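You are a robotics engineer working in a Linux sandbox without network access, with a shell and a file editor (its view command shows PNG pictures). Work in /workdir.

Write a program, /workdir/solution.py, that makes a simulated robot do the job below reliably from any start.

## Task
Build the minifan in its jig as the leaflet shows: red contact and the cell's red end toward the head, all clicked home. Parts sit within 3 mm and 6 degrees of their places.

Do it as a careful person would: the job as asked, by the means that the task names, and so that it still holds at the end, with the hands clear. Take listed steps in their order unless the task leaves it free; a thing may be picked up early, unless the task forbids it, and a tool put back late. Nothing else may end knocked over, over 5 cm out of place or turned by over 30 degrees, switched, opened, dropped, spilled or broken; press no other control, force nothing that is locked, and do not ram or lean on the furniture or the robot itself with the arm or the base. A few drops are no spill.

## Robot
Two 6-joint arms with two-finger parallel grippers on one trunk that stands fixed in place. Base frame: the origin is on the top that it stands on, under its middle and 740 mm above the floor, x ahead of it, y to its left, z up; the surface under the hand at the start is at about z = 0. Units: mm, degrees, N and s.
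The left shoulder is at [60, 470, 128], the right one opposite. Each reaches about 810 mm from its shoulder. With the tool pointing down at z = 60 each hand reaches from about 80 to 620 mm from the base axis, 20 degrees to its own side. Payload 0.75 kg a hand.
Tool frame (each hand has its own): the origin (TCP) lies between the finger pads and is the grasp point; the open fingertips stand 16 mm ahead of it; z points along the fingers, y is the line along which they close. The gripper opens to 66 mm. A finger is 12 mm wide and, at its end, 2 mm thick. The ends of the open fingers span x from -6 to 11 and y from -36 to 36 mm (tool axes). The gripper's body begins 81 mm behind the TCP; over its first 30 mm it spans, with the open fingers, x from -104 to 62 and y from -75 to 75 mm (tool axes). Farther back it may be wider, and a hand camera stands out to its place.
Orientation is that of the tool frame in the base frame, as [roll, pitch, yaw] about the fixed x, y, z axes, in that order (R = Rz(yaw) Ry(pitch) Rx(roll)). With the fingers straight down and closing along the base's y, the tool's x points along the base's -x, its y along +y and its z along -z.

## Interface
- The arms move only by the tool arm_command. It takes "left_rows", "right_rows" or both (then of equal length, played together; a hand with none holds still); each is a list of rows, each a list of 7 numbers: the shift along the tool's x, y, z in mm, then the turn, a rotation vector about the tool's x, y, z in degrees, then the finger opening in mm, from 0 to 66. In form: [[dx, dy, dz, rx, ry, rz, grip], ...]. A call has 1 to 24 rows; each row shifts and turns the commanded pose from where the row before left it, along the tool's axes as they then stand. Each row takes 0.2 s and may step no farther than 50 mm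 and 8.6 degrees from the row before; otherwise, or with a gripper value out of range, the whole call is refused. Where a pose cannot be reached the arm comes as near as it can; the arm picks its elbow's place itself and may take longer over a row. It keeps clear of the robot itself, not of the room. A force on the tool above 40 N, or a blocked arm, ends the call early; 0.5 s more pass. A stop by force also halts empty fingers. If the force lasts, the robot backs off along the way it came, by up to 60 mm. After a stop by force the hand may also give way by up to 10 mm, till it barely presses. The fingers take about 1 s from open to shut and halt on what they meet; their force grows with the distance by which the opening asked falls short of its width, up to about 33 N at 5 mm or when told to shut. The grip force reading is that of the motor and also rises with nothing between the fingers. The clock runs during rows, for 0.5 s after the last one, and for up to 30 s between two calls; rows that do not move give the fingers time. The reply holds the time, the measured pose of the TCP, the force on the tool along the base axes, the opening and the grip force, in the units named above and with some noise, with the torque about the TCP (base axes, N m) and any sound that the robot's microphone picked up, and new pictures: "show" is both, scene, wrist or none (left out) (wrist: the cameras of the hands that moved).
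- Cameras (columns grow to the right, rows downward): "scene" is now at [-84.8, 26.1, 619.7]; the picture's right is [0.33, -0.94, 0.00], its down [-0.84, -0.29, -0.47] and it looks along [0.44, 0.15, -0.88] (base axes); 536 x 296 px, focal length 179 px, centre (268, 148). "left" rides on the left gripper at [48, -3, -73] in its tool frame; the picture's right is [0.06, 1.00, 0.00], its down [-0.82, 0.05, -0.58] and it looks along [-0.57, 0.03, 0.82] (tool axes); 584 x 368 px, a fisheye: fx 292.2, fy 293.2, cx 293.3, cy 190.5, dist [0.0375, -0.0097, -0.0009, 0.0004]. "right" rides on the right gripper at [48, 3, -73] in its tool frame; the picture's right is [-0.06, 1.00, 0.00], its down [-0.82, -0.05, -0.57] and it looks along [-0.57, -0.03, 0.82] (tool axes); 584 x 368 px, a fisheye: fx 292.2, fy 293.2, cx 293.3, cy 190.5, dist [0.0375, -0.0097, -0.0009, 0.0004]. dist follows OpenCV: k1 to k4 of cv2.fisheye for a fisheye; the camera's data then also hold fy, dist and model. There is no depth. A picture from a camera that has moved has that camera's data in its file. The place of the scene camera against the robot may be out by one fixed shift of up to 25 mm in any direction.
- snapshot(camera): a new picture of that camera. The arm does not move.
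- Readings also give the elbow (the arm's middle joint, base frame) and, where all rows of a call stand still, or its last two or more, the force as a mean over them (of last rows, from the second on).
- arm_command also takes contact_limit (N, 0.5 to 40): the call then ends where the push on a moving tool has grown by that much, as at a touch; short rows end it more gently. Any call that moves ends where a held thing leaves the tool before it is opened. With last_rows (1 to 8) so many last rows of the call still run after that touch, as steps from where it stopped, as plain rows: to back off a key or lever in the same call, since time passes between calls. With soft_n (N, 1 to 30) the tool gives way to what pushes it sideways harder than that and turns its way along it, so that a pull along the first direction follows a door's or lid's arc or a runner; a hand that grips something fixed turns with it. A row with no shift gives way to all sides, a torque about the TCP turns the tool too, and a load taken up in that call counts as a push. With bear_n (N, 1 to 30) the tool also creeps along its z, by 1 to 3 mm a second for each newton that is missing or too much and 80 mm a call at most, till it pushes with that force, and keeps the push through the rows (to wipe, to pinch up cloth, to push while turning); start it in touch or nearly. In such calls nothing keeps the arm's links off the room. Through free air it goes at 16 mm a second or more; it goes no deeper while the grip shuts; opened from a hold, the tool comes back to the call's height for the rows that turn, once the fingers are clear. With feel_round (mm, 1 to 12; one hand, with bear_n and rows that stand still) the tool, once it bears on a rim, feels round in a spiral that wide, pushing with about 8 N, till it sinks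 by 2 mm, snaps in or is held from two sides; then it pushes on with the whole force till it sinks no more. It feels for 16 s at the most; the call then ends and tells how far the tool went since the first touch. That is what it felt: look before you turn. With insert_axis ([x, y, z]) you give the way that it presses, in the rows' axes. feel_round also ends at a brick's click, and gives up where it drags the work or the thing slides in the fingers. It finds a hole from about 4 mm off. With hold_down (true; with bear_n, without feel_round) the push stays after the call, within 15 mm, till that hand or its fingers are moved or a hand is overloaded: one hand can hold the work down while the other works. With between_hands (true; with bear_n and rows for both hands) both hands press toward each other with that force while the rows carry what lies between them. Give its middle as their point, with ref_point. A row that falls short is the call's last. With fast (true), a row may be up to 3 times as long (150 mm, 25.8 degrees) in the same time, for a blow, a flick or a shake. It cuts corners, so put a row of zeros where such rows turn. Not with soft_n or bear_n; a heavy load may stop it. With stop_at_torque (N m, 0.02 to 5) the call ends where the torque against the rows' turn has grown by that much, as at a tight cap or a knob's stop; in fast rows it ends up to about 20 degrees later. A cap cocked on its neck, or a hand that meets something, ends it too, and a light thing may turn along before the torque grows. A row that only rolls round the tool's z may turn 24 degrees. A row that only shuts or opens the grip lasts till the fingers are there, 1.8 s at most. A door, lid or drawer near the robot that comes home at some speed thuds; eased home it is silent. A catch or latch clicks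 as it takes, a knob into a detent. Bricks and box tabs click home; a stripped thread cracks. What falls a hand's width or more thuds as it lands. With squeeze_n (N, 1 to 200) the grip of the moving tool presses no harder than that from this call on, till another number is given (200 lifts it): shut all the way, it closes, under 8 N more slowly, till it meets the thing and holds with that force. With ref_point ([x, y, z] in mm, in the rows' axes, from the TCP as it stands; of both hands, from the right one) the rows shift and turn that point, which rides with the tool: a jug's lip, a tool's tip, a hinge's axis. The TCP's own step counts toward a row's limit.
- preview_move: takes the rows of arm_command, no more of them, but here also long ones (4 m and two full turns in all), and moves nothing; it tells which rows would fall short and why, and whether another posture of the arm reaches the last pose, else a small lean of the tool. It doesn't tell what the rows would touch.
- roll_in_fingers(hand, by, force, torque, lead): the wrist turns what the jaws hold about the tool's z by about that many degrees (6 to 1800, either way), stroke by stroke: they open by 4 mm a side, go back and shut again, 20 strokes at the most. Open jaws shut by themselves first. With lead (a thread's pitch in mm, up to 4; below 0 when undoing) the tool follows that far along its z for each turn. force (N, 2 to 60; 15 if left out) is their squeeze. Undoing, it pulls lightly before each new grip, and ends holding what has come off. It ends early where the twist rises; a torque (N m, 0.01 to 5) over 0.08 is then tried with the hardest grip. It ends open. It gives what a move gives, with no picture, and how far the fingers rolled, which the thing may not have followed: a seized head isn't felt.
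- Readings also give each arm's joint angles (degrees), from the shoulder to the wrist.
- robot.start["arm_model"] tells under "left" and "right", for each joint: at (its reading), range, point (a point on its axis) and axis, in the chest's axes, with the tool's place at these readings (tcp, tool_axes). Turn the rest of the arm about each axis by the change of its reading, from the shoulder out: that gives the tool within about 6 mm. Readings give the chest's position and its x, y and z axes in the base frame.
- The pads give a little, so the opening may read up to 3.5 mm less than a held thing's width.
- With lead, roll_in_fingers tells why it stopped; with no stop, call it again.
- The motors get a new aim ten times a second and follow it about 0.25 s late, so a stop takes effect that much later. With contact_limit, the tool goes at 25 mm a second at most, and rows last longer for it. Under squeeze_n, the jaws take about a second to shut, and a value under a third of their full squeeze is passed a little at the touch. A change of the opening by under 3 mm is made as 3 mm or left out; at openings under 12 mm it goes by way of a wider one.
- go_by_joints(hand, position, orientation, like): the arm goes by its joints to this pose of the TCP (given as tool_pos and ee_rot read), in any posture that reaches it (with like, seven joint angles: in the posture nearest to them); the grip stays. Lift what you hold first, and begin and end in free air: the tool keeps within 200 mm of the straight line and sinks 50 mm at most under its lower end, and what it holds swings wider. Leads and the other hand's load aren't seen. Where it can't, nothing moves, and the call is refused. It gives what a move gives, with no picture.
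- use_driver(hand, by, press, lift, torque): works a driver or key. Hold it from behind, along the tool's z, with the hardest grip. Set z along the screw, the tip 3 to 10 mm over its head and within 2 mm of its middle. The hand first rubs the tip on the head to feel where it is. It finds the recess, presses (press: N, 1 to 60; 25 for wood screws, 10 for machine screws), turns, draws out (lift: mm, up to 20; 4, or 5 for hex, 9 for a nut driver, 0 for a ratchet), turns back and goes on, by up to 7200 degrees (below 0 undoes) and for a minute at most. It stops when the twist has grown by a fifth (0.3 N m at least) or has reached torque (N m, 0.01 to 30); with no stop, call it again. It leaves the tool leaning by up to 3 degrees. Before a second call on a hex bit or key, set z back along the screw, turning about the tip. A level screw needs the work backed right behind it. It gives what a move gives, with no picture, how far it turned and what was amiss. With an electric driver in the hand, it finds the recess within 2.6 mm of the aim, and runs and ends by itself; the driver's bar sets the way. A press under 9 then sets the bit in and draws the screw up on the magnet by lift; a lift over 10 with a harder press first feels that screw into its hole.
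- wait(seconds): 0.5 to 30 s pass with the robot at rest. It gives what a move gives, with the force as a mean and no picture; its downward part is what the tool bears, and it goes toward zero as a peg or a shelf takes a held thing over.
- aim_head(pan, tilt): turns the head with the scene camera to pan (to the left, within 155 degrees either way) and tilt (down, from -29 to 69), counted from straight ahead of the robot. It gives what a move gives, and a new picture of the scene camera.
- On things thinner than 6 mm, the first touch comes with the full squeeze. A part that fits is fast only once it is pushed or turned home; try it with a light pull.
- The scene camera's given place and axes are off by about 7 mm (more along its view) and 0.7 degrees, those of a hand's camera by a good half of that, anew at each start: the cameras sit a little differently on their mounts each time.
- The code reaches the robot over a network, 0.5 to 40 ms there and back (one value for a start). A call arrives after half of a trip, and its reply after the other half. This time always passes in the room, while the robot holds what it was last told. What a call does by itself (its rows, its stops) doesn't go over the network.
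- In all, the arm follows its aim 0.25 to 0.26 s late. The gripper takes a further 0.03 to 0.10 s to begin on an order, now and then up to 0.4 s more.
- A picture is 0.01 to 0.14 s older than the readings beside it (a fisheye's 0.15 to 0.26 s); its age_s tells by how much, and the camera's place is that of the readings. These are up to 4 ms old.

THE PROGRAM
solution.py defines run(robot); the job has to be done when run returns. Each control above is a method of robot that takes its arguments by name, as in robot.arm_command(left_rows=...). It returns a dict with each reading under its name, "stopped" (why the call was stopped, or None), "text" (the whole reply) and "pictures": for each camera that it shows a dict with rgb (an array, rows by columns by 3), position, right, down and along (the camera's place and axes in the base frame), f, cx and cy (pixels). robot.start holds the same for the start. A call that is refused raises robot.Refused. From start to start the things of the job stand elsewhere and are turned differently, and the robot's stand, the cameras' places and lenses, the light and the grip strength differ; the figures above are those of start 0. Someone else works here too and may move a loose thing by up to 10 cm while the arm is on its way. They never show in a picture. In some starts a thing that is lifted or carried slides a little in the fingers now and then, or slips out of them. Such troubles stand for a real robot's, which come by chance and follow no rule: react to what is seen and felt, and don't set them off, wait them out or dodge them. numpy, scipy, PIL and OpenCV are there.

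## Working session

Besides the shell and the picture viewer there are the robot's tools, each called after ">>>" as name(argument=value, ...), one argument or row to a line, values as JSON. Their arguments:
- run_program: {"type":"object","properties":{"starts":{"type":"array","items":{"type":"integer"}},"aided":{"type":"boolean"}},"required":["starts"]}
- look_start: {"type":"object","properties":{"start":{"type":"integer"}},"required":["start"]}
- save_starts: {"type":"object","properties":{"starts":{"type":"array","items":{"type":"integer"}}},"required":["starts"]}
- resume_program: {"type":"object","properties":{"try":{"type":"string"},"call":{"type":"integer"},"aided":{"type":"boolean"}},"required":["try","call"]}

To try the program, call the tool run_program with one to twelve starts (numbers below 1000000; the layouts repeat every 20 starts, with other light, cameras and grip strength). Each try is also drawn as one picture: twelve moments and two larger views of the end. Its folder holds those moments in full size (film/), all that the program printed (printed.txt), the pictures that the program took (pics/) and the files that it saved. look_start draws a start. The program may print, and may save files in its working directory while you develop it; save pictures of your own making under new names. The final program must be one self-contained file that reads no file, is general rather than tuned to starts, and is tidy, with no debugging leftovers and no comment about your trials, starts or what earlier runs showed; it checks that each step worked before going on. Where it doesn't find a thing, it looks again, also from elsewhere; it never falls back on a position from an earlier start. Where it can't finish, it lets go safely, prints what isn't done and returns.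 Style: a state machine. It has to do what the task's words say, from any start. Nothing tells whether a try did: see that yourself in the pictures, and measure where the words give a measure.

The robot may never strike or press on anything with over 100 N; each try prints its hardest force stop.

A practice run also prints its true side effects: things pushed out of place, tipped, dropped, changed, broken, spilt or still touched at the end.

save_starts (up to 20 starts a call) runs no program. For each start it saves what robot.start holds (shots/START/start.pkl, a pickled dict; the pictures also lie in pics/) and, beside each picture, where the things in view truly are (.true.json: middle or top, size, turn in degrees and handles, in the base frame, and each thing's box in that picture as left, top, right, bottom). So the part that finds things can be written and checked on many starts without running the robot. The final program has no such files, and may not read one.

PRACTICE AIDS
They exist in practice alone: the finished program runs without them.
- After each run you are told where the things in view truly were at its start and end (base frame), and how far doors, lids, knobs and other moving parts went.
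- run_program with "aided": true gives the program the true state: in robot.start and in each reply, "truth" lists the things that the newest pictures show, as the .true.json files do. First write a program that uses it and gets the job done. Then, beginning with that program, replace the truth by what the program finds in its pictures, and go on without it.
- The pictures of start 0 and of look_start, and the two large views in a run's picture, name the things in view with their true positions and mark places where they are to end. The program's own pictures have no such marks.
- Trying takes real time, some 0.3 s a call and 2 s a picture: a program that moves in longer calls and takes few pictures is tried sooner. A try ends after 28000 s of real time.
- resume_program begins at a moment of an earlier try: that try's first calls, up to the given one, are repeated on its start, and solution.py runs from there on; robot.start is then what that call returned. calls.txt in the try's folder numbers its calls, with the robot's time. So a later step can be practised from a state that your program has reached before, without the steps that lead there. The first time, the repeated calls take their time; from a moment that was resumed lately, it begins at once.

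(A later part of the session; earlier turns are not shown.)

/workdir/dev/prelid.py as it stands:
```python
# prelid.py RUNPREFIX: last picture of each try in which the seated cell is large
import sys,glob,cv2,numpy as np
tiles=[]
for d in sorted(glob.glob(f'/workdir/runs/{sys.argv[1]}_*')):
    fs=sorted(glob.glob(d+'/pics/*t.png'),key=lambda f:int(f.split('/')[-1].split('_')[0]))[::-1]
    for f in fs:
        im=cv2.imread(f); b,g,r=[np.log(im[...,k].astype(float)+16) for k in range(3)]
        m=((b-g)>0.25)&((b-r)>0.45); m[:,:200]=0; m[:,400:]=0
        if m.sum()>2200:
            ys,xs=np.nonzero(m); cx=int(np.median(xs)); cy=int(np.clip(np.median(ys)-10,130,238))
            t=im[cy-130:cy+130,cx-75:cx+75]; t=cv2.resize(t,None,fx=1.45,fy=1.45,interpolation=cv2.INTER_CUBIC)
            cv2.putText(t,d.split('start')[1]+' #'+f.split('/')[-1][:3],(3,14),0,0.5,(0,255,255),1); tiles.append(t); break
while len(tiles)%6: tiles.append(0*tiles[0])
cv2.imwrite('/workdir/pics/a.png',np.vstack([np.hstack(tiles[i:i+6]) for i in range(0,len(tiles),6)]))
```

View /workdir/pics/a.png

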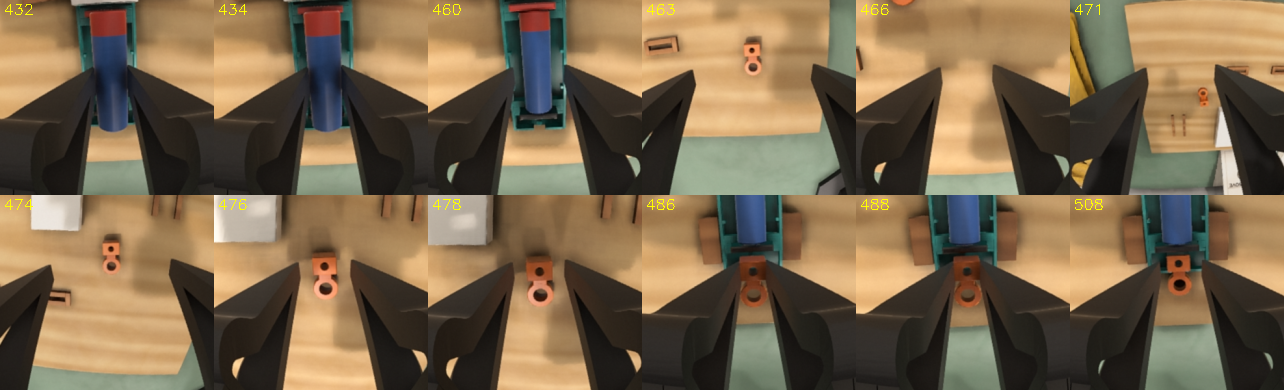

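>>> run_program(
  starts=[212,213,214,215,216,217,218,219,222,224,226,240],
)

```text
start 212: the program ran to its end; ended at 658 s after 538 calls; force stops 0; side effects: none; picture: runs/029_start212/film.png
truly, at the start (base frame, mm): small motor middle [360.0, 195.0, 34.0], turned -90.0 degrees; circuit board middle [275.0, 195.0, 29.0], turned -90.0 degrees; red contact plate middle [330.0, -50.0, 30.0], turned -90.0 degrees; black contact plate middle [330.0, -130.0, 30.0], turned -90.0 degrees; battery cell middle [445.0, -230.0, 30.0], turned -90.0 degrees; strap eye middle [310.0, -220.0, 28.0], turned -90.0 degrees; motor clamp middle [350.0, 275.0, 29.0], turned -90.0 degrees; fan rotor middle [463.0, 228.0, 29.0], turned -90.0 degrees; fan grille middle [453.0, 365.0, 40.0], turned -90.0 degrees; grille centre cap middle [335.0, 360.0, 27.0], turned -90.0 degrees; push button middle [270.0, 275.0, 27.0], turned -90.0 degrees; switch cover middle [470.0, -45.0, 31.0], turned -90.0 degrees; battery lid middle [447.0, -137.0, 31.0], turned -90.0 degrees; minifan shell middle [384.0, 75.0, 29.0], turned -90.0 degrees; minifan jig board middle [375.0, 75.0, 14.0], turned -90.0 degrees; minifan leaflet middle [640.0, 75.0, 133.0], turned -90.0 degrees
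truly, at the end (base frame, mm): circuit board middle [379.0, 75.0, 34.0], turned -90.0 degrees; red contact plate middle [357.0, 75.0, 32.0], turned -90.0 degrees; black contact plate middle [287.0, 75.0, 32.0], turned -90.0 degrees; battery cell middle [322.0, 76.0, 33.0], turned -90.0 degrees; strap eye middle [267.0, 76.0, 30.0], turned -90.0 degrees; motor clamp middle [447.0, 75.0, 31.0], turned -90.0 degrees; fan rotor middle [447.0, 73.0, 48.0], turned -90.0 degrees; fan grille middle [447.0, 75.0, 50.0], turned -90.0 degrees; grille centre cap middle [447.0, 75.0, 65.0], turned -91.0 degrees; push button middle [379.0, 75.0, 43.0], turned -91.0 degrees; switch cover middle [379.0, 75.0, 35.0], turned -91.0 degrees; battery lid middle [316.0, 75.0, 35.0], turned -90.0 degrees; folded yellow t-shirt middle [315.0, -472.0, 31.0], turned -89.0 degrees; folded yellow t-shirt middle [325.0, -468.0, 10.0], turned -91.0 degrees; minifan shell middle [384.0, 75.0, 29.0], turned -90.0 degrees; minifan jig board middle [375.0, 75.0, 14.0], turned -90.0 degrees
The minifan is built.

start 213: the program ran to its end; ended at 714 s after 597 calls; force stops 0; side effects: none; picture: runs/029_start213/film.png
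truly, at the start (base frame, mm): small motor middle [360.0, 195.0, 34.0], turned -90.0 degrees; circuit board middle [275.0, 195.0, 29.0], turned -90.0 degrees; red contact plate middle [330.0, -50.0, 30.0], turned -90.0 degrees; black contact plate middle [330.0, -130.0, 30.0], turned -90.0 degrees; battery cell middle [445.0, -230.0, 30.0], turned -90.0 degrees; strap eye middle [310.0, -220.0, 28.0], turned -90.0 degrees; motor clamp middle [350.0, 275.0, 29.0], turned -90.0 degrees; fan rotor middle [463.0, 228.0, 29.0], turned -90.0 degrees; fan grille middle [453.0, 365.0, 40.0], turned -90.0 degrees; grille centre cap middle [335.0, 360.0, 27.0], turned -90.0 degrees; push button middle [270.0, 275.0, 27.0], turned -90.0 degrees; switch cover middle [470.0, -45.0, 31.0], turned -90.0 degrees; battery lid middle [447.0, -137.0, 31.0], turned -90.0 degrees; minifan shell middle [384.0, 75.0, 29.0], turned -90.0 degrees; minifan jig board middle [375.0, 75.0, 14.0], turned -90.0 degrees; minifan leaflet middle [640.0, 75.0, 133.0], turned -90.0 degrees
truly, at the end (base frame, mm): red contact plate middle [357.0, 75.0, 32.0], turned -90.0 degrees; black contact plate middle [286.0, 76.0, 32.0], turned -90.0 degrees; battery cell middle [321.0, 75.0, 32.0], turned -90.0 degrees; strap eye middle [266.0, 75.0, 30.0], turned -91.0 degrees; motor clamp middle [446.0, 75.0, 31.0], turned -91.0 degrees; fan rotor middle [447.0, 73.0, 48.0], turned -90.0 degrees; fan grille middle [446.0, 75.0, 50.0], turned -90.0 degrees; grille centre cap middle [446.0, 75.0, 65.0], turned -90.0 degrees; push button middle [378.0, 75.0, 43.0], turned -91.0 degrees; switch cover middle [378.0, 75.0, 35.0], turned -91.0 degrees; battery lid middle [315.0, 75.0, 35.0], turned -90.0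 degrees; folded yellow t-shirt middle [315.0, -472.0, 31.0], turned -89.0 degrees; folded yellow t-shirt middle [325.0, -468.0, 10.0], turned -91.0 degrees; minifan shell middle [383.0, 75.0, 29.0], turned -90.0 degrees; minifan jig board middle [375.0, 75.0, 14.0], turned -90.0 degrees; yellow t-shirt middle [610.0, -466.0, 28.0], its own corners (two of the hem, then the upper outer ends) [[547.0, -448.0, 2.0], [576.0, -535.0, 2.0], [606.0, -562.0, 1.0], [566.0, -384.0, 1.0]], the middle of its top edge [710.0, -487.0, 2.0], 20% lying open
The minifan is built.

start 214: the program ran to its end; ended at 808 s after 614 calls; force stops 0; side effects: none; picture: runs/029_start214/film.png
truly, at the start (base frame, mm): small motor middle [360.0, 195.0, 34.0], turned -90.0 degrees; circuit board middle [275.0, 195.0, 29.0], turned -90.0 degrees; red contact plate middle [330.0, -50.0, 30.0], turned -90.0 degrees; black contact plate middle [330.0, -130.0, 30.0], turned -90.0 degrees; battery cell middle [445.0, -230.0, 30.0], turned -90.0 degrees; strap eye middle [310.0, -220.0, 28.0], turned -90.0 degrees; motor clamp middle [350.0, 275.0, 29.0], turned -90.0 degrees; fan rotor middle [463.0, 228.0, 29.0], turned -90.0 degrees; fan grille middle [453.0, 365.0, 40.0], turned -90.0 degrees; grille centre cap middle [335.0, 360.0, 27.0], turned -90.0 degrees; push button middle [270.0, 275.0, 27.0], turned -90.0 degrees; switch cover middle [470.0, -45.0, 31.0], turned -90.0 degrees; battery lid middle [447.0, -137.0, 31.0], turned -90.0 degrees; minifan shell middle [384.0, 75.0, 29.0], turned -90.0 degrees; minifan jig board middle [375.0, 75.0, 14.0], turned -90.0 degrees; minifan leaflet middle [640.0, 75.0, 133.0], turned -90.0 degrees
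truly, at the end (base frame, mm): circuit board middle [378.0, 75.0, 34.0], turned -91.0 degrees; red contact plate middle [357.0, 75.0, 32.0], turned -90.0 degrees; black contact plate middle [287.0, 76.0, 32.0], turned -90.0 degrees; battery cell middle [323.0, 75.0, 33.0], turned -90.0 degrees; strap eye middle [267.0, 75.0, 30.0], turned -90.0 degrees; motor clamp middle [447.0, 75.0, 31.0], turned -90.0 degrees; fan rotor middle [447.0, 73.0, 48.0], turned -90.0 degrees; fan grille middle [447.0, 75.0, 50.0], turned -90.0 degrees; grille centre cap middle [447.0, 75.0, 65.0], turned -91.0 degrees; push button middle [378.0, 75.0, 43.0], turned -90.0 degrees; switch cover middle [379.0, 75.0, 35.0], turned -90.0 degrees; battery lid middle [316.0, 75.0, 35.0], turned -90.0 degrees; folded yellow t-shirt middle [315.0, -472.0, 31.0], turned -89.0 degrees; folded yellow t-shirt middle [325.0, -468.0, 10.0], turned -91.0 degrees; minifan shell middle [384.0, 75.0, 29.0], turned -90.0 degrees; minifan jig board middle [375.0, 75.0, 14.0], turned -90.0 degrees
Setback: the rotor is not between the fingers.
Setback: the circuit board is not where it was.
Setback: the circuit board lies otherwise than it seemed.
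Setback: the switch cover lies otherwise than it seemed.
The minifan is built.

start 215: the program ran to its end; ended at 727 s after 602 calls; force stops 0; side effects: none; picture: runs/029_start215/film.png
truly, at the start (base frame, mm): small motor middle [360.0, 195.0, 34.0], turned -90.0 degrees; circuit board middle [275.0, 195.0, 29.0], turned -90.0 degrees; red contact plate middle [330.0, -50.0, 30.0], turned -90.0 degrees; black contact plate middle [330.0, -130.0, 30.0], turned -90.0 degrees; battery cell middle [445.0, -230.0, 30.0], turned -90.0 degrees; strap eye middle [310.0, -220.0, 28.0], turned -90.0 degrees; motor clamp middle [350.0, 275.0, 29.0], turned -90.0 degrees; fan rotor middle [463.0, 228.0, 29.0], turned -90.0 degrees; fan grille middle [453.0, 365.0, 40.0], turned -90.0 degrees; grille centre cap middle [335.0, 360.0, 27.0], turned -90.0 degrees; push button middle [270.0, 275.0, 27.0], turned -90.0 degrees; switch cover middle [470.0, -45.0, 31.0], turned -90.0 degrees; battery lid middle [447.0, -137.0, 31.0], turned -90.0 degrees; minifan shell middle [384.0, 75.0, 29.0], turned -90.0 degrees; minifan jig board middle [375.0, 75.0, 14.0], turned -90.0 degrees; minifan leaflet middle [640.0, 75.0, 133.0], turned -90.0 degrees
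truly, at the end (base frame, mm): circuit board middle [379.0, 75.0, 34.0], turned -89.0 degrees; red contact plate middle [357.0, 76.0, 32.0], turned -90.0 degrees; black contact plate middle [287.0, 76.0, 32.0], turned -90.0 degrees; battery cell middle [322.0, 76.0, 33.0], turned -90.0 degrees; strap eye middle [267.0, 76.0, 30.0], turned -91.0 degrees; motor clamp middle [447.0, 75.0, 31.0], turned -90.0 degrees; fan rotor middle [447.0, 73.0, 48.0], turned -90.0 degrees; fan grille middle [447.0, 75.0, 50.0], turned -90.0 degrees; grille centre cap middle [447.0, 75.0, 65.0], turned -89.0 degrees; push button middle [379.0, 75.0, 43.0], turned -90.0 degrees; switch cover middle [379.0, 75.0, 35.0], turned -90.0 degrees; battery lid middle [316.0, 75.0, 35.0], turned -90.0 degrees; folded yellow t-shirt middle [315.0, -472.0, 31.0], turned -89.0 degrees; folded yellow t-shirt middle [325.0, -468.0, 10.0], turned -91.0 degrees; minifan shell middle [384.0, 75.0, 29.0], turned -90.0 degrees; minifan jig board middle [375.0, 75.0, 14.0], turned -90.0 degrees
Setback: the circuit board does not go in.
Setback: the circuit board does not go in.
The minifan is built.

start 216: the program ran to its end; ended at 688 s after 591 calls; force stops 0; side effects: none; picture: runs/029_start216/film.png
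truly, at the start (base frame, mm): small motor middle [360.0, 195.0, 34.0], turned -90.0 degrees; circuit board middle [275.0, 195.0, 29.0], turned -90.0 degrees; red contact plate middle [330.0, -50.0, 30.0], turned -90.0 degrees; black contact plate middle [330.0, -130.0, 30.0], turned -90.0 degrees; battery cell middle [445.0, -230.0, 30.0], turned -90.0 degrees; strap eye middle [310.0, -220.0, 28.0], turned -90.0 degrees; motor clamp middle [350.0, 275.0, 29.0], turned -90.0 degrees; fan rotor middle [463.0, 228.0, 29.0], turned -90.0 degrees; fan grille middle [453.0, 365.0, 40.0], turned -90.0 degrees; grille centre cap middle [335.0, 360.0, 27.0], turned -90.0 degrees; push button middle [270.0, 275.0, 27.0], turned -90.0 degrees; switch cover middle [470.0, -45.0, 31.0], turned -90.0 degrees; battery lid middle [447.0, -137.0, 31.0], turned -90.0 degrees; minifan shell middle [384.0, 75.0, 29.0], turned -90.0 degrees; minifan jig board middle [375.0, 75.0, 14.0], turned -90.0 degrees; minifan leaflet middle [640.0, 75.0, 133.0], turned -90.0 degrees
truly, at the end (base frame, mm): circuit board middle [379.0, 75.0, 34.0], turned -88.0 degrees; red contact plate middle [357.0, 75.0, 32.0], turned -90.0 degrees; black contact plate middle [287.0, 75.0, 32.0], turned -90.0 degrees; battery cell middle [323.0, 75.0, 32.0], turned -90.0 degrees; strap eye middle [267.0, 75.0, 30.0], turned -90.0 degrees; motor clamp middle [447.0, 76.0, 31.0], turned -90.0 degrees; fan rotor middle [447.0, 73.0, 48.0], turned -90.0 degrees; fan grille middle [447.0, 76.0, 50.0], turned -90.0 degrees; grille centre cap middle [447.0, 76.0, 65.0], turned -90.0 degrees; push button middle [379.0, 75.0, 43.0], turned -90.0 degrees; switch cover middle [379.0, 75.0, 35.0], turned -90.0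 degrees; battery lid middle [316.0, 75.0, 35.0], turned -90.0 degrees; folded yellow t-shirt middle [315.0, -472.0, 31.0], turned -89.0 degrees; folded yellow t-shirt middle [325.0, -468.0, 10.0], turned -91.0 degrees; minifan shell middle [384.0, 75.0, 29.0], turned -90.0 degrees; minifan jig board middle [375.0, 75.0, 14.0], turned -90.0 degrees
Setback: the black contact does not go in.
The minifan is built.

start 217: the program ran to its end; ended at 602 s after 526 calls; force stops 0; side effects: none; picture: runs/029_start217/film.png
truly, at the start (base frame, mm): small motor middle [360.0, 195.0, 34.0], turned -90.0 degrees; circuit board middle [275.0, 195.0, 29.0], turned -90.0 degrees; red contact plate middle [330.0, -50.0, 30.0], turned -90.0 degrees; black contact plate middle [330.0, -130.0, 30.0], turned -90.0 degrees; battery cell middle [445.0, -230.0, 30.0], turned -90.0 degrees; strap eye middle [310.0, -220.0, 28.0], turned -90.0 degrees; motor clamp middle [350.0, 275.0, 29.0], turned -90.0 degrees; fan rotor middle [463.0, 228.0, 29.0], turned -90.0 degrees; fan grille middle [453.0, 365.0, 40.0], turned -90.0 degrees; grille centre cap middle [335.0, 360.0, 27.0], turned -90.0 degrees; push button middle [270.0, 275.0, 27.0], turned -90.0 degrees; switch cover middle [470.0, -45.0, 31.0], turned -90.0 degrees; battery lid middle [447.0, -137.0, 31.0], turned -90.0 degrees; minifan shell middle [384.0, 75.0, 29.0], turned -90.0 degrees; minifan jig board middle [375.0, 75.0, 14.0], turned -90.0 degrees; minifan leaflet middle [640.0, 75.0, 133.0], turned -90.0 degrees
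truly, at the end (base frame, mm): circuit board middle [378.0, 75.0, 34.0], turned -92.0 degrees; red contact plate middle [357.0, 75.0, 32.0], turned -90.0 degrees; black contact plate middle [286.0, 75.0, 32.0], turned -90.0 degrees; strap eye middle [266.0, 74.0, 30.0], turned -90.0 degrees; motor clamp middle [446.0, 75.0, 31.0], turned -90.0 degrees; fan rotor middle [446.0, 73.0, 48.0], turned -90.0 degrees; fan grille middle [446.0, 75.0, 50.0], turned -90.0 degrees; grille centre cap middle [446.0, 75.0, 65.0], turned -91.0 degrees; push button middle [378.0, 75.0, 43.0], turned -89.0 degrees; switch cover middle [378.0, 75.0, 35.0], turned -90.0 degrees; battery lid middle [315.0, 75.0, 35.0], turned -90.0 degrees; folded yellow t-shirt middle [315.0, -472.0, 31.0], turned -89.0 degrees; folded yellow t-shirt middle [325.0, -468.0, 10.0], turned -91.0 degrees; minifan shell middle [383.0, 75.0, 29.0], turned -90.0 degrees; minifan jig board middle [375.0, 75.0, 14.0], turned -90.0 degrees; yellow t-shirt middle [610.0, -466.0, 28.0], its own corners (two of the hem, then the upper outer ends) [[547.0, -448.0, 2.0], [576.0, -535.0, 2.0], [606.0, -562.0, 1.0], [566.0, -384.0, 1.0]], the middle of its top edge [710.0, -487.0, 2.0], 20% lying open
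Setback: the circuit board does not go in.
The minifan is built.

start 218: the program ran to its end; ended at 697 s after 550 calls; force stops 0; side effects: none; picture: runs/029_start218/film.png
truly, at the start (base frame, mm): small motor middle [360.0, 195.0, 34.0], turned -90.0 degrees; circuit board middle [275.0, 195.0, 29.0], turned -90.0 degrees; red contact plate middle [330.0, -50.0, 30.0], turned -90.0 degrees; black contact plate middle [330.0, -130.0, 30.0], turned -90.0 degrees; battery cell middle [445.0, -230.0, 30.0], turned -90.0 degrees; strap eye middle [310.0, -220.0, 28.0], turned -90.0 degrees; motor clamp middle [350.0, 275.0, 29.0], turned -90.0 degrees; fan rotor middle [463.0, 228.0, 29.0], turned -90.0 degrees; fan grille middle [453.0, 365.0, 40.0], turned -90.0 degrees; grille centre cap middle [335.0, 360.0, 27.0], turned -90.0 degrees; push button middle [270.0, 275.0, 27.0], turned -90.0 degrees; switch cover middle [470.0, -45.0, 31.0], turned -90.0 degrees; battery lid middle [447.0, -137.0, 31.0], turned -90.0 degrees; minifan shell middle [384.0, 75.0, 29.0], turned -90.0 degrees; minifan jig board middle [375.0, 75.0, 14.0], turned -90.0 degrees; minifan leaflet middle [640.0, 75.0, 133.0], turned -90.0 degrees
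truly, at the end (base frame, mm): red contact plate middle [357.0, 74.0, 32.0], turned -90.0 degrees; black contact plate middle [286.0, 74.0, 32.0], turned -90.0 degrees; battery cell middle [322.0, 75.0, 32.0], turned -90.0 degrees; strap eye middle [266.0, 75.0, 30.0], turned -90.0 degrees; motor clamp middle [446.0, 75.0, 31.0], turned -90.0 degrees; fan rotor middle [446.0, 73.0, 48.0], turned -90.0 degrees; fan grille middle [446.0, 75.0, 50.0], turned -90.0 degrees; grille centre cap middle [446.0, 75.0, 65.0], turned -90.0 degrees; push button middle [378.0, 75.0, 43.0], turned -90.0 degrees; switch cover middle [378.0, 75.0, 35.0], turned -90.0 degrees; battery lid middle [315.0, 75.0, 35.0], turned -90.0 degrees; folded yellow t-shirt middle [315.0, -472.0, 31.0], turned -89.0 degrees; folded yellow t-shirt middle [325.0, -468.0, 10.0], turned -91.0 degrees; minifan shell middle [383.0, 75.0, 29.0], turned -90.0 degrees; minifan jig board middle [375.0, 75.0, 14.0], turned -90.0 degrees; yellow t-shirt middle [610.0, -466.0, 28.0], its own corners (two of the hem, then the upper outer ends) [[547.0, -448.0, 2.0], [576.0, -535.0, 2.0], [606.0, -562.0, 1.0], [566.0, -384.0, 1.0]], the middle of its top edge [710.0, -487.0, 2.0], 20% lying open
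The minifan is built.

start 219: the program ran to its end; ended at 754 s after 623 calls; force stops 0; side effects: none; picture: runs/029_start219/film.png
truly, at the start (base frame, mm): small motor middle [360.0, 195.0, 34.0], turned -90.0 degrees; circuit board middle [275.0, 195.0, 29.0], turned -90.0 degrees; red contact plate middle [330.0, -50.0, 30.0], turned -90.0 degrees; black contact plate middle [330.0, -130.0, 30.0], turned -90.0 degrees; battery cell middle [445.0, -230.0, 30.0], turned -90.0 degrees; strap eye middle [310.0, -220.0, 28.0], turned -90.0 degrees; motor clamp middle [350.0, 275.0, 29.0], turned -90.0 degrees; fan rotor middle [463.0, 228.0, 29.0], turned -90.0 degrees; fan grille middle [453.0, 365.0, 40.0], turned -90.0 degrees; grille centre cap middle [335.0, 360.0, 27.0], turned -90.0 degrees; push button middle [270.0, 275.0, 27.0], turned -90.0 degrees; switch cover middle [470.0, -45.0, 31.0], turned -90.0 degrees; battery lid middle [447.0, -137.0, 31.0], turned -90.0 degrees; minifan shell middle [384.0, 75.0, 29.0], turned -90.0 degrees; minifan jig board middle [375.0, 75.0, 14.0], turned -90.0 degrees; minifan leaflet middle [640.0, 75.0, 133.0], turned -90.0 degrees
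truly, at the end (base frame, mm): circuit board middle [379.0, 75.0, 34.0], turned -90.0 degrees; red contact plate middle [357.0, 75.0, 32.0], turned -90.0 degrees; black contact plate middle [286.0, 74.0, 32.0], turned -90.0 degrees; battery cell middle [322.0, 74.0, 33.0], turned -89.0 degrees; strap eye middle [266.0, 75.0, 30.0], turned -90.0 degrees; motor clamp middle [446.0, 75.0, 31.0], turned -90.0 degrees; fan rotor middle [446.0, 73.0, 48.0], turned -89.0 degrees; fan grille middle [446.0, 75.0, 50.0], turned -90.0 degrees; grille centre cap middle [446.0, 75.0, 65.0], turned -89.0 degrees; push button middle [379.0, 75.0, 43.0], turned -90.0 degrees; switch cover middle [378.0, 75.0, 35.0], turned -90.0 degrees; battery lid middle [315.0, 75.0, 35.0], turned -90.0 degrees; folded yellow t-shirt middle [315.0, -472.0, 31.0], turned -89.0 degrees; folded yellow t-shirt middle [325.0, -468.0, 10.0], turned -91.0 degrees; minifan shell middle [383.0, 75.0, 29.0], turned -90.0 degrees; minifan jig board middle [375.0, 75.0, 14.0], turned -90.0 degrees
Setback: the circuit board does not go in.
Setback: the switch cover is not where it was.
The minifan is built.

start 222: the program ran to its end; ended at 561 s after 501 calls; force stops 0; side effects: none; picture: runs/029_start222/film.png
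truly, at the start (base frame, mm): small motor middle [360.0, 145.0, 34.0], turned -90.0 degrees; circuit board middle [275.0, 145.0, 29.0], turned -90.0 degrees; red contact plate middle [330.0, -100.0, 30.0], turned -90.0 degrees; black contact plate middle [330.0, -180.0, 30.0], turned -90.0 degrees; battery cell middle [445.0, -280.0, 30.0], turned -90.0 degrees; strap eye middle [310.0, -270.0, 28.0], turned -90.0 degrees; motor clamp middle [350.0, 225.0, 29.0], turned -90.0 degrees; fan rotor middle [463.0, 178.0, 29.0], turned -90.0 degrees; fan grille middle [453.0, 315.0, 40.0], turned -90.0 degrees; grille centre cap middle [335.0, 310.0, 27.0], turned -90.0 degrees; push button middle [270.0, 225.0, 27.0], turned -90.0 degrees; switch cover middle [470.0, -95.0, 31.0], turned -90.0 degrees; battery lid middle [447.0, -187.0, 31.0], turned -90.0 degrees; minifan shell middle [384.0, 25.0, 29.0], turned -90.0 degrees; minifan jig board middle [375.0, 25.0, 14.0], turned -90.0 degrees; minifan leaflet middle [640.0, 25.0, 133.0], turned -90.0 degrees
truly, at the end (base frame, mm): circuit board middle [379.0, 26.0, 34.0], turned -90.0 degrees; red contact plate middle [357.0, 26.0, 32.0], turned -90.0 degrees; black contact plate middle [287.0, 25.0, 32.0], turned -90.0 degrees; battery cell middle [323.0, 26.0, 32.0], turned -90.0 degrees; strap eye middle [266.0, 25.0, 30.0], turned -90.0 degrees; motor clamp middle [447.0, 25.0, 31.0], turned -90.0 degrees; fan rotor middle [447.0, 23.0, 48.0], turned -91.0 degrees; fan grille middle [447.0, 25.0, 50.0], turned -90.0 degrees; grille centre cap middle [447.0, 25.0, 65.0], turned -91.0 degrees; push button middle [379.0, 26.0, 43.0], turned -90.0 degrees; switch cover middle [379.0, 25.0, 35.0], turned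 -90.0 degrees; battery lid middle [316.0, 25.0, 35.0], turned -90.0 degrees; folded yellow t-shirt middle [315.0, -522.0, 31.0], turned -89.0 degrees; folded yellow t-shirt middle [325.0, -518.0, 10.0], turned -91.0 degrees
Setback: the battery lid does not go in.
The minifan is built.

start 224: the program ran to its end; ended at 585 s after 544 calls; force stops 0; side effects: none; picture: runs/029_start224/film.png
truly, at the start (base frame, mm): small motor middle [360.0, 145.0, 34.0], turned -90.0 degrees; circuit board middle [275.0, 145.0, 29.0], turned -90.0 degrees; red contact plate middle [330.0, -100.0, 30.0], turned -90.0 degrees; black contact plate middle [330.0, -180.0, 30.0], turned -90.0 degrees; battery cell middle [445.0, -280.0, 30.0], turned -90.0 degrees; strap eye middle [310.0, -270.0, 28.0], turned -90.0 degrees; motor clamp middle [350.0, 225.0, 29.0], turned -90.0 degrees; fan rotor middle [463.0, 178.0, 29.0], turned -90.0 degrees; fan grille middle [453.0, 315.0, 40.0], turned -90.0 degrees; grille centre cap middle [335.0, 310.0, 27.0], turned -90.0 degrees; push button middle [270.0, 225.0, 27.0], turned -90.0 degrees; switch cover middle [470.0, -95.0, 31.0], turned -90.0 degrees; battery lid middle [447.0, -187.0, 31.0], turned -90.0 degrees; minifan shell middle [384.0, 25.0, 29.0], turned -90.0 degrees; minifan jig board middle [375.0, 25.0, 14.0], turned -90.0 degrees; minifan leaflet middle [640.0, 25.0, 133.0], turned -90.0 degrees
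truly, at the end (base frame, mm): circuit board middle [378.0, 26.0, 34.0], turned -91.0 degrees; red contact plate middle [357.0, 25.0, 32.0], turned -90.0 degrees; black contact plate middle [286.0, 25.0, 32.0], turned -90.0 degrees; battery cell middle [322.0, 25.0, 32.0], turned -89.0 degrees; strap eye middle [266.0, 24.0, 30.0], turned -90.0 degrees; motor clamp middle [446.0, 25.0, 31.0], turned -90.0 degrees; fan rotor middle [447.0, 23.0, 48.0], turned -91.0 degrees; fan grille middle [446.0, 25.0, 50.0], turned -90.0 degrees; grille centre cap middle [446.0, 25.0, 65.0], turned -89.0 degrees; push button middle [378.0, 26.0, 43.0], turned -91.0 degrees; switch cover middle [378.0, 25.0, 35.0], turned -90.0 degrees; battery lid middle [316.0, 25.0, 35.0], turned -90.0 degrees; folded yellow t-shirt middle [315.0, -522.0, 31.0], turned -89.0 degrees; folded yellow t-shirt middle [325.0, -518.0, 10.0], turned -91.0 degrees; minifan shell middle [383.0, 25.0, 29.0], turned -90.0 degrees
Setback: the cell lies otherwise than it seemed.
Setback: the strap eye does not go in.
Setback: the battery lid does not go in.
The minifan is built.

start 226: the program ran to its end; ended at 600 s after 543 calls; force stops 0; side effects: none; picture: runs/029_start226/film.png
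truly, at the start (base frame, mm): small motor middle [360.0, 145.0, 34.0], turned -90.0 degrees; circuit board middle [275.0, 145.0, 29.0], turned -90.0 degrees; red contact plate middle [330.0, -100.0, 30.0], turned -90.0 degrees; black contact plate middle [330.0, -180.0, 30.0], turned -90.0 degrees; battery cell middle [445.0, -280.0, 30.0], turned -90.0 degrees; strap eye middle [310.0, -270.0, 28.0], turned -90.0 degrees; motor clamp middle [350.0, 225.0, 29.0], turned -90.0 degrees; fan rotor middle [463.0, 178.0, 29.0], turned -90.0 degrees; fan grille middle [453.0, 315.0, 40.0], turned -90.0 degrees; grille centre cap middle [335.0, 310.0, 27.0], turned -90.0 degrees; push button middle [270.0, 225.0, 27.0], turned -90.0 degrees; switch cover middle [470.0, -95.0, 31.0], turned -90.0 degrees; battery lid middle [447.0, -187.0, 31.0], turned -90.0 degrees; minifan shell middle [384.0, 25.0, 29.0], turned -90.0 degrees; minifan jig board middle [375.0, 25.0, 14.0], turned -90.0 degrees; minifan leaflet middle [640.0, 25.0, 133.0], turned -90.0 degrees
truly, at the end (base frame, mm): red contact plate middle [357.0, 25.0, 32.0], turned -90.0 degrees; black contact plate middle [286.0, 25.0, 32.0], turned -90.0 degrees; battery cell middle [322.0, 24.0, 33.0], turned -89.0 degrees; strap eye middle [267.0, 24.0, 30.0], turned -90.0 degrees; motor clamp middle [446.0, 25.0, 31.0], turned -90.0 degrees; fan rotor middle [447.0, 22.0, 48.0], turned -90.0 degrees; fan grille middle [446.0, 25.0, 50.0], turned -90.0 degrees; grille centre cap middle [446.0, 25.0, 65.0], turned -90.0 degrees; push button middle [378.0, 25.0, 43.0], turned -91.0 degrees; switch cover middle [378.0, 25.0, 35.0], turned -90.0 degrees; battery lid middle [315.0, 25.0, 35.0], turned -90.0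 degrees; folded yellow t-shirt middle [315.0, -522.0, 31.0], turned -89.0 degrees; folded yellow t-shirt middle [325.0, -518.0, 10.0], turned -91.0 degrees
Setback: the red contact does not go in.
The minifan is built.

start 240: the program ran to its end; ended at 721 s after 600 calls; force stops 0; side effects: none; picture: runs/029_start240/film.png
truly, at the start (base frame, mm): small motor middle [360.0, 195.0, 34.0], turned -90.0 degrees; circuit board middle [275.0, 195.0, 29.0], turned -90.0 degrees; red contact plate middle [330.0, -50.0, 30.0], turned -90.0 degrees; black contact plate middle [330.0, -130.0, 30.0], turned -90.0 degrees; battery cell middle [445.0, -230.0, 30.0], turned -90.0 degrees; strap eye middle [310.0, -220.0, 28.0], turned -90.0 degrees; motor clamp middle [350.0, 275.0, 29.0], turned -90.0 degrees; fan rotor middle [463.0, 228.0, 29.0], turned -90.0 degrees; fan grille middle [453.0, 365.0, 40.0], turned -90.0 degrees; grille centre cap middle [335.0, 360.0, 27.0], turned -90.0 degrees; push button middle [270.0, 275.0, 27.0], turned -90.0 degrees; switch cover middle [470.0, -45.0, 31.0], turned -90.0 degrees; battery lid middle [447.0, -137.0, 31.0], turned -90.0 degrees; minifan shell middle [384.0, 75.0, 29.0], turned -90.0 degrees; minifan jig board middle [375.0, 75.0, 14.0], turned -90.0 degrees; minifan leaflet middle [646.0, 78.0, 133.0], turned -90.0 degrees
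truly, at the end (base frame, mm): circuit board middle [379.0, 74.0, 34.0], turned -89.0 degrees; red contact plate middle [358.0, 74.0, 32.0], turned -90.0 degrees; black contact plate middle [287.0, 75.0, 32.0], turned -90.0 degrees; battery cell middle [323.0, 74.0, 32.0], turned -90.0 degrees; strap eye middle [267.0, 75.0, 30.0], turned -90.0 degrees; motor clamp middle [447.0, 75.0, 31.0], turned -90.0 degrees; fan rotor middle [447.0, 72.0, 48.0], turned -90.0 degrees; fan grille middle [447.0, 75.0, 50.0], turned -90.0 degrees; grille centre cap middle [447.0, 75.0, 65.0], turned -89.0 degrees; push button middle [379.0, 74.0, 43.0], turned -90.0 degrees; switch cover middle [379.0, 75.0, 35.0], turned -90.0 degrees; battery lid middle [316.0, 75.0, 35.0], turned -90.0 degrees; folded yellow t-shirt middle [315.0, -472.0, 31.0], turned -89.0 degrees; folded yellow t-shirt middle [325.0, -468.0, 10.0], turned -91.0 degrees; minifan shell middle [384.0, 75.0, 29.0], turned -90.0 degrees; minifan jig board middle [375.0, 75.0, 14.0], turned -90.0 degrees
The minifan is built.
```

```bash
cd /workdir/dev; python3 prelid.py 029; cmp ../solution.py sol_028.py && echo same; cd ..; grep -l "does not go in" runs/02[89]_*/printed.txt | wc -l; grep -lE "not where it was|not between|otherwise" runs/02[89]_*/printed.txt | wc -l; cat runs/02[89]_*/printed.txt | grep Setback | sort | uniq -c | sort -rn
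```

```text
same
13
10
      6 Setback: the circuit board does not go in.
      4 Setback: the cell lies otherwise than it seemed.
      4 Setback: the battery lid does not go in.
      3 Setback: the switch cover is not where it was.
      3 Setback: the strap eye does not go in.
      2 Setback: the red contact does not go in.
      1 Setback: the switch cover lies otherwise than it seemed.
      1 Setback: the switch cover is not between the fingers.
      1 Setback: the strap eye is not between the fingers.
      1 Setback: the rotor is not where it was.
      1 Setback: the rotor is not between the fingers.
      1 Setback: the rotor does not go in.
      1 Setback: the motor clamp is not between the fingers.
      1 Setback: the circuit board lies otherwise than it seemed.
      1 Setback: the circuit board is not where it was.
      1 Setback: the black contact is not where it was.
      1 Setback: the black contact does not go in.
```

View /workdir/pics/a.png

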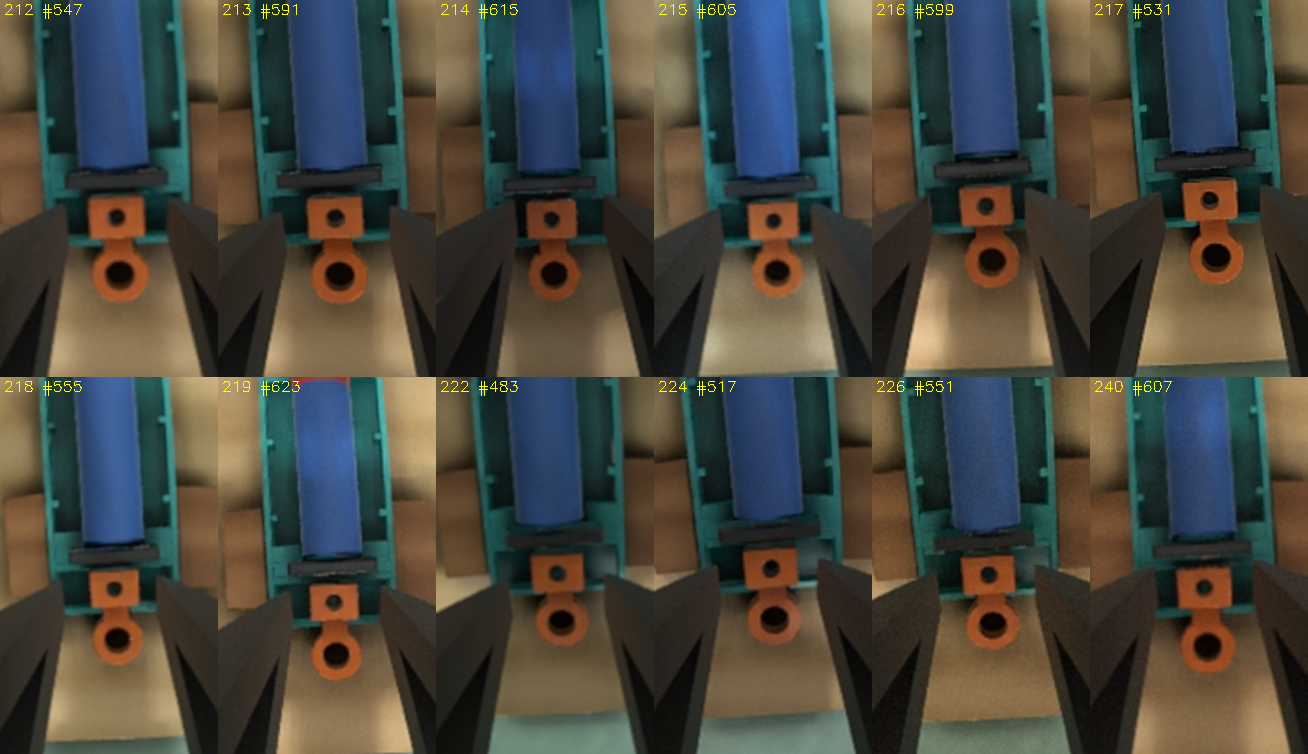

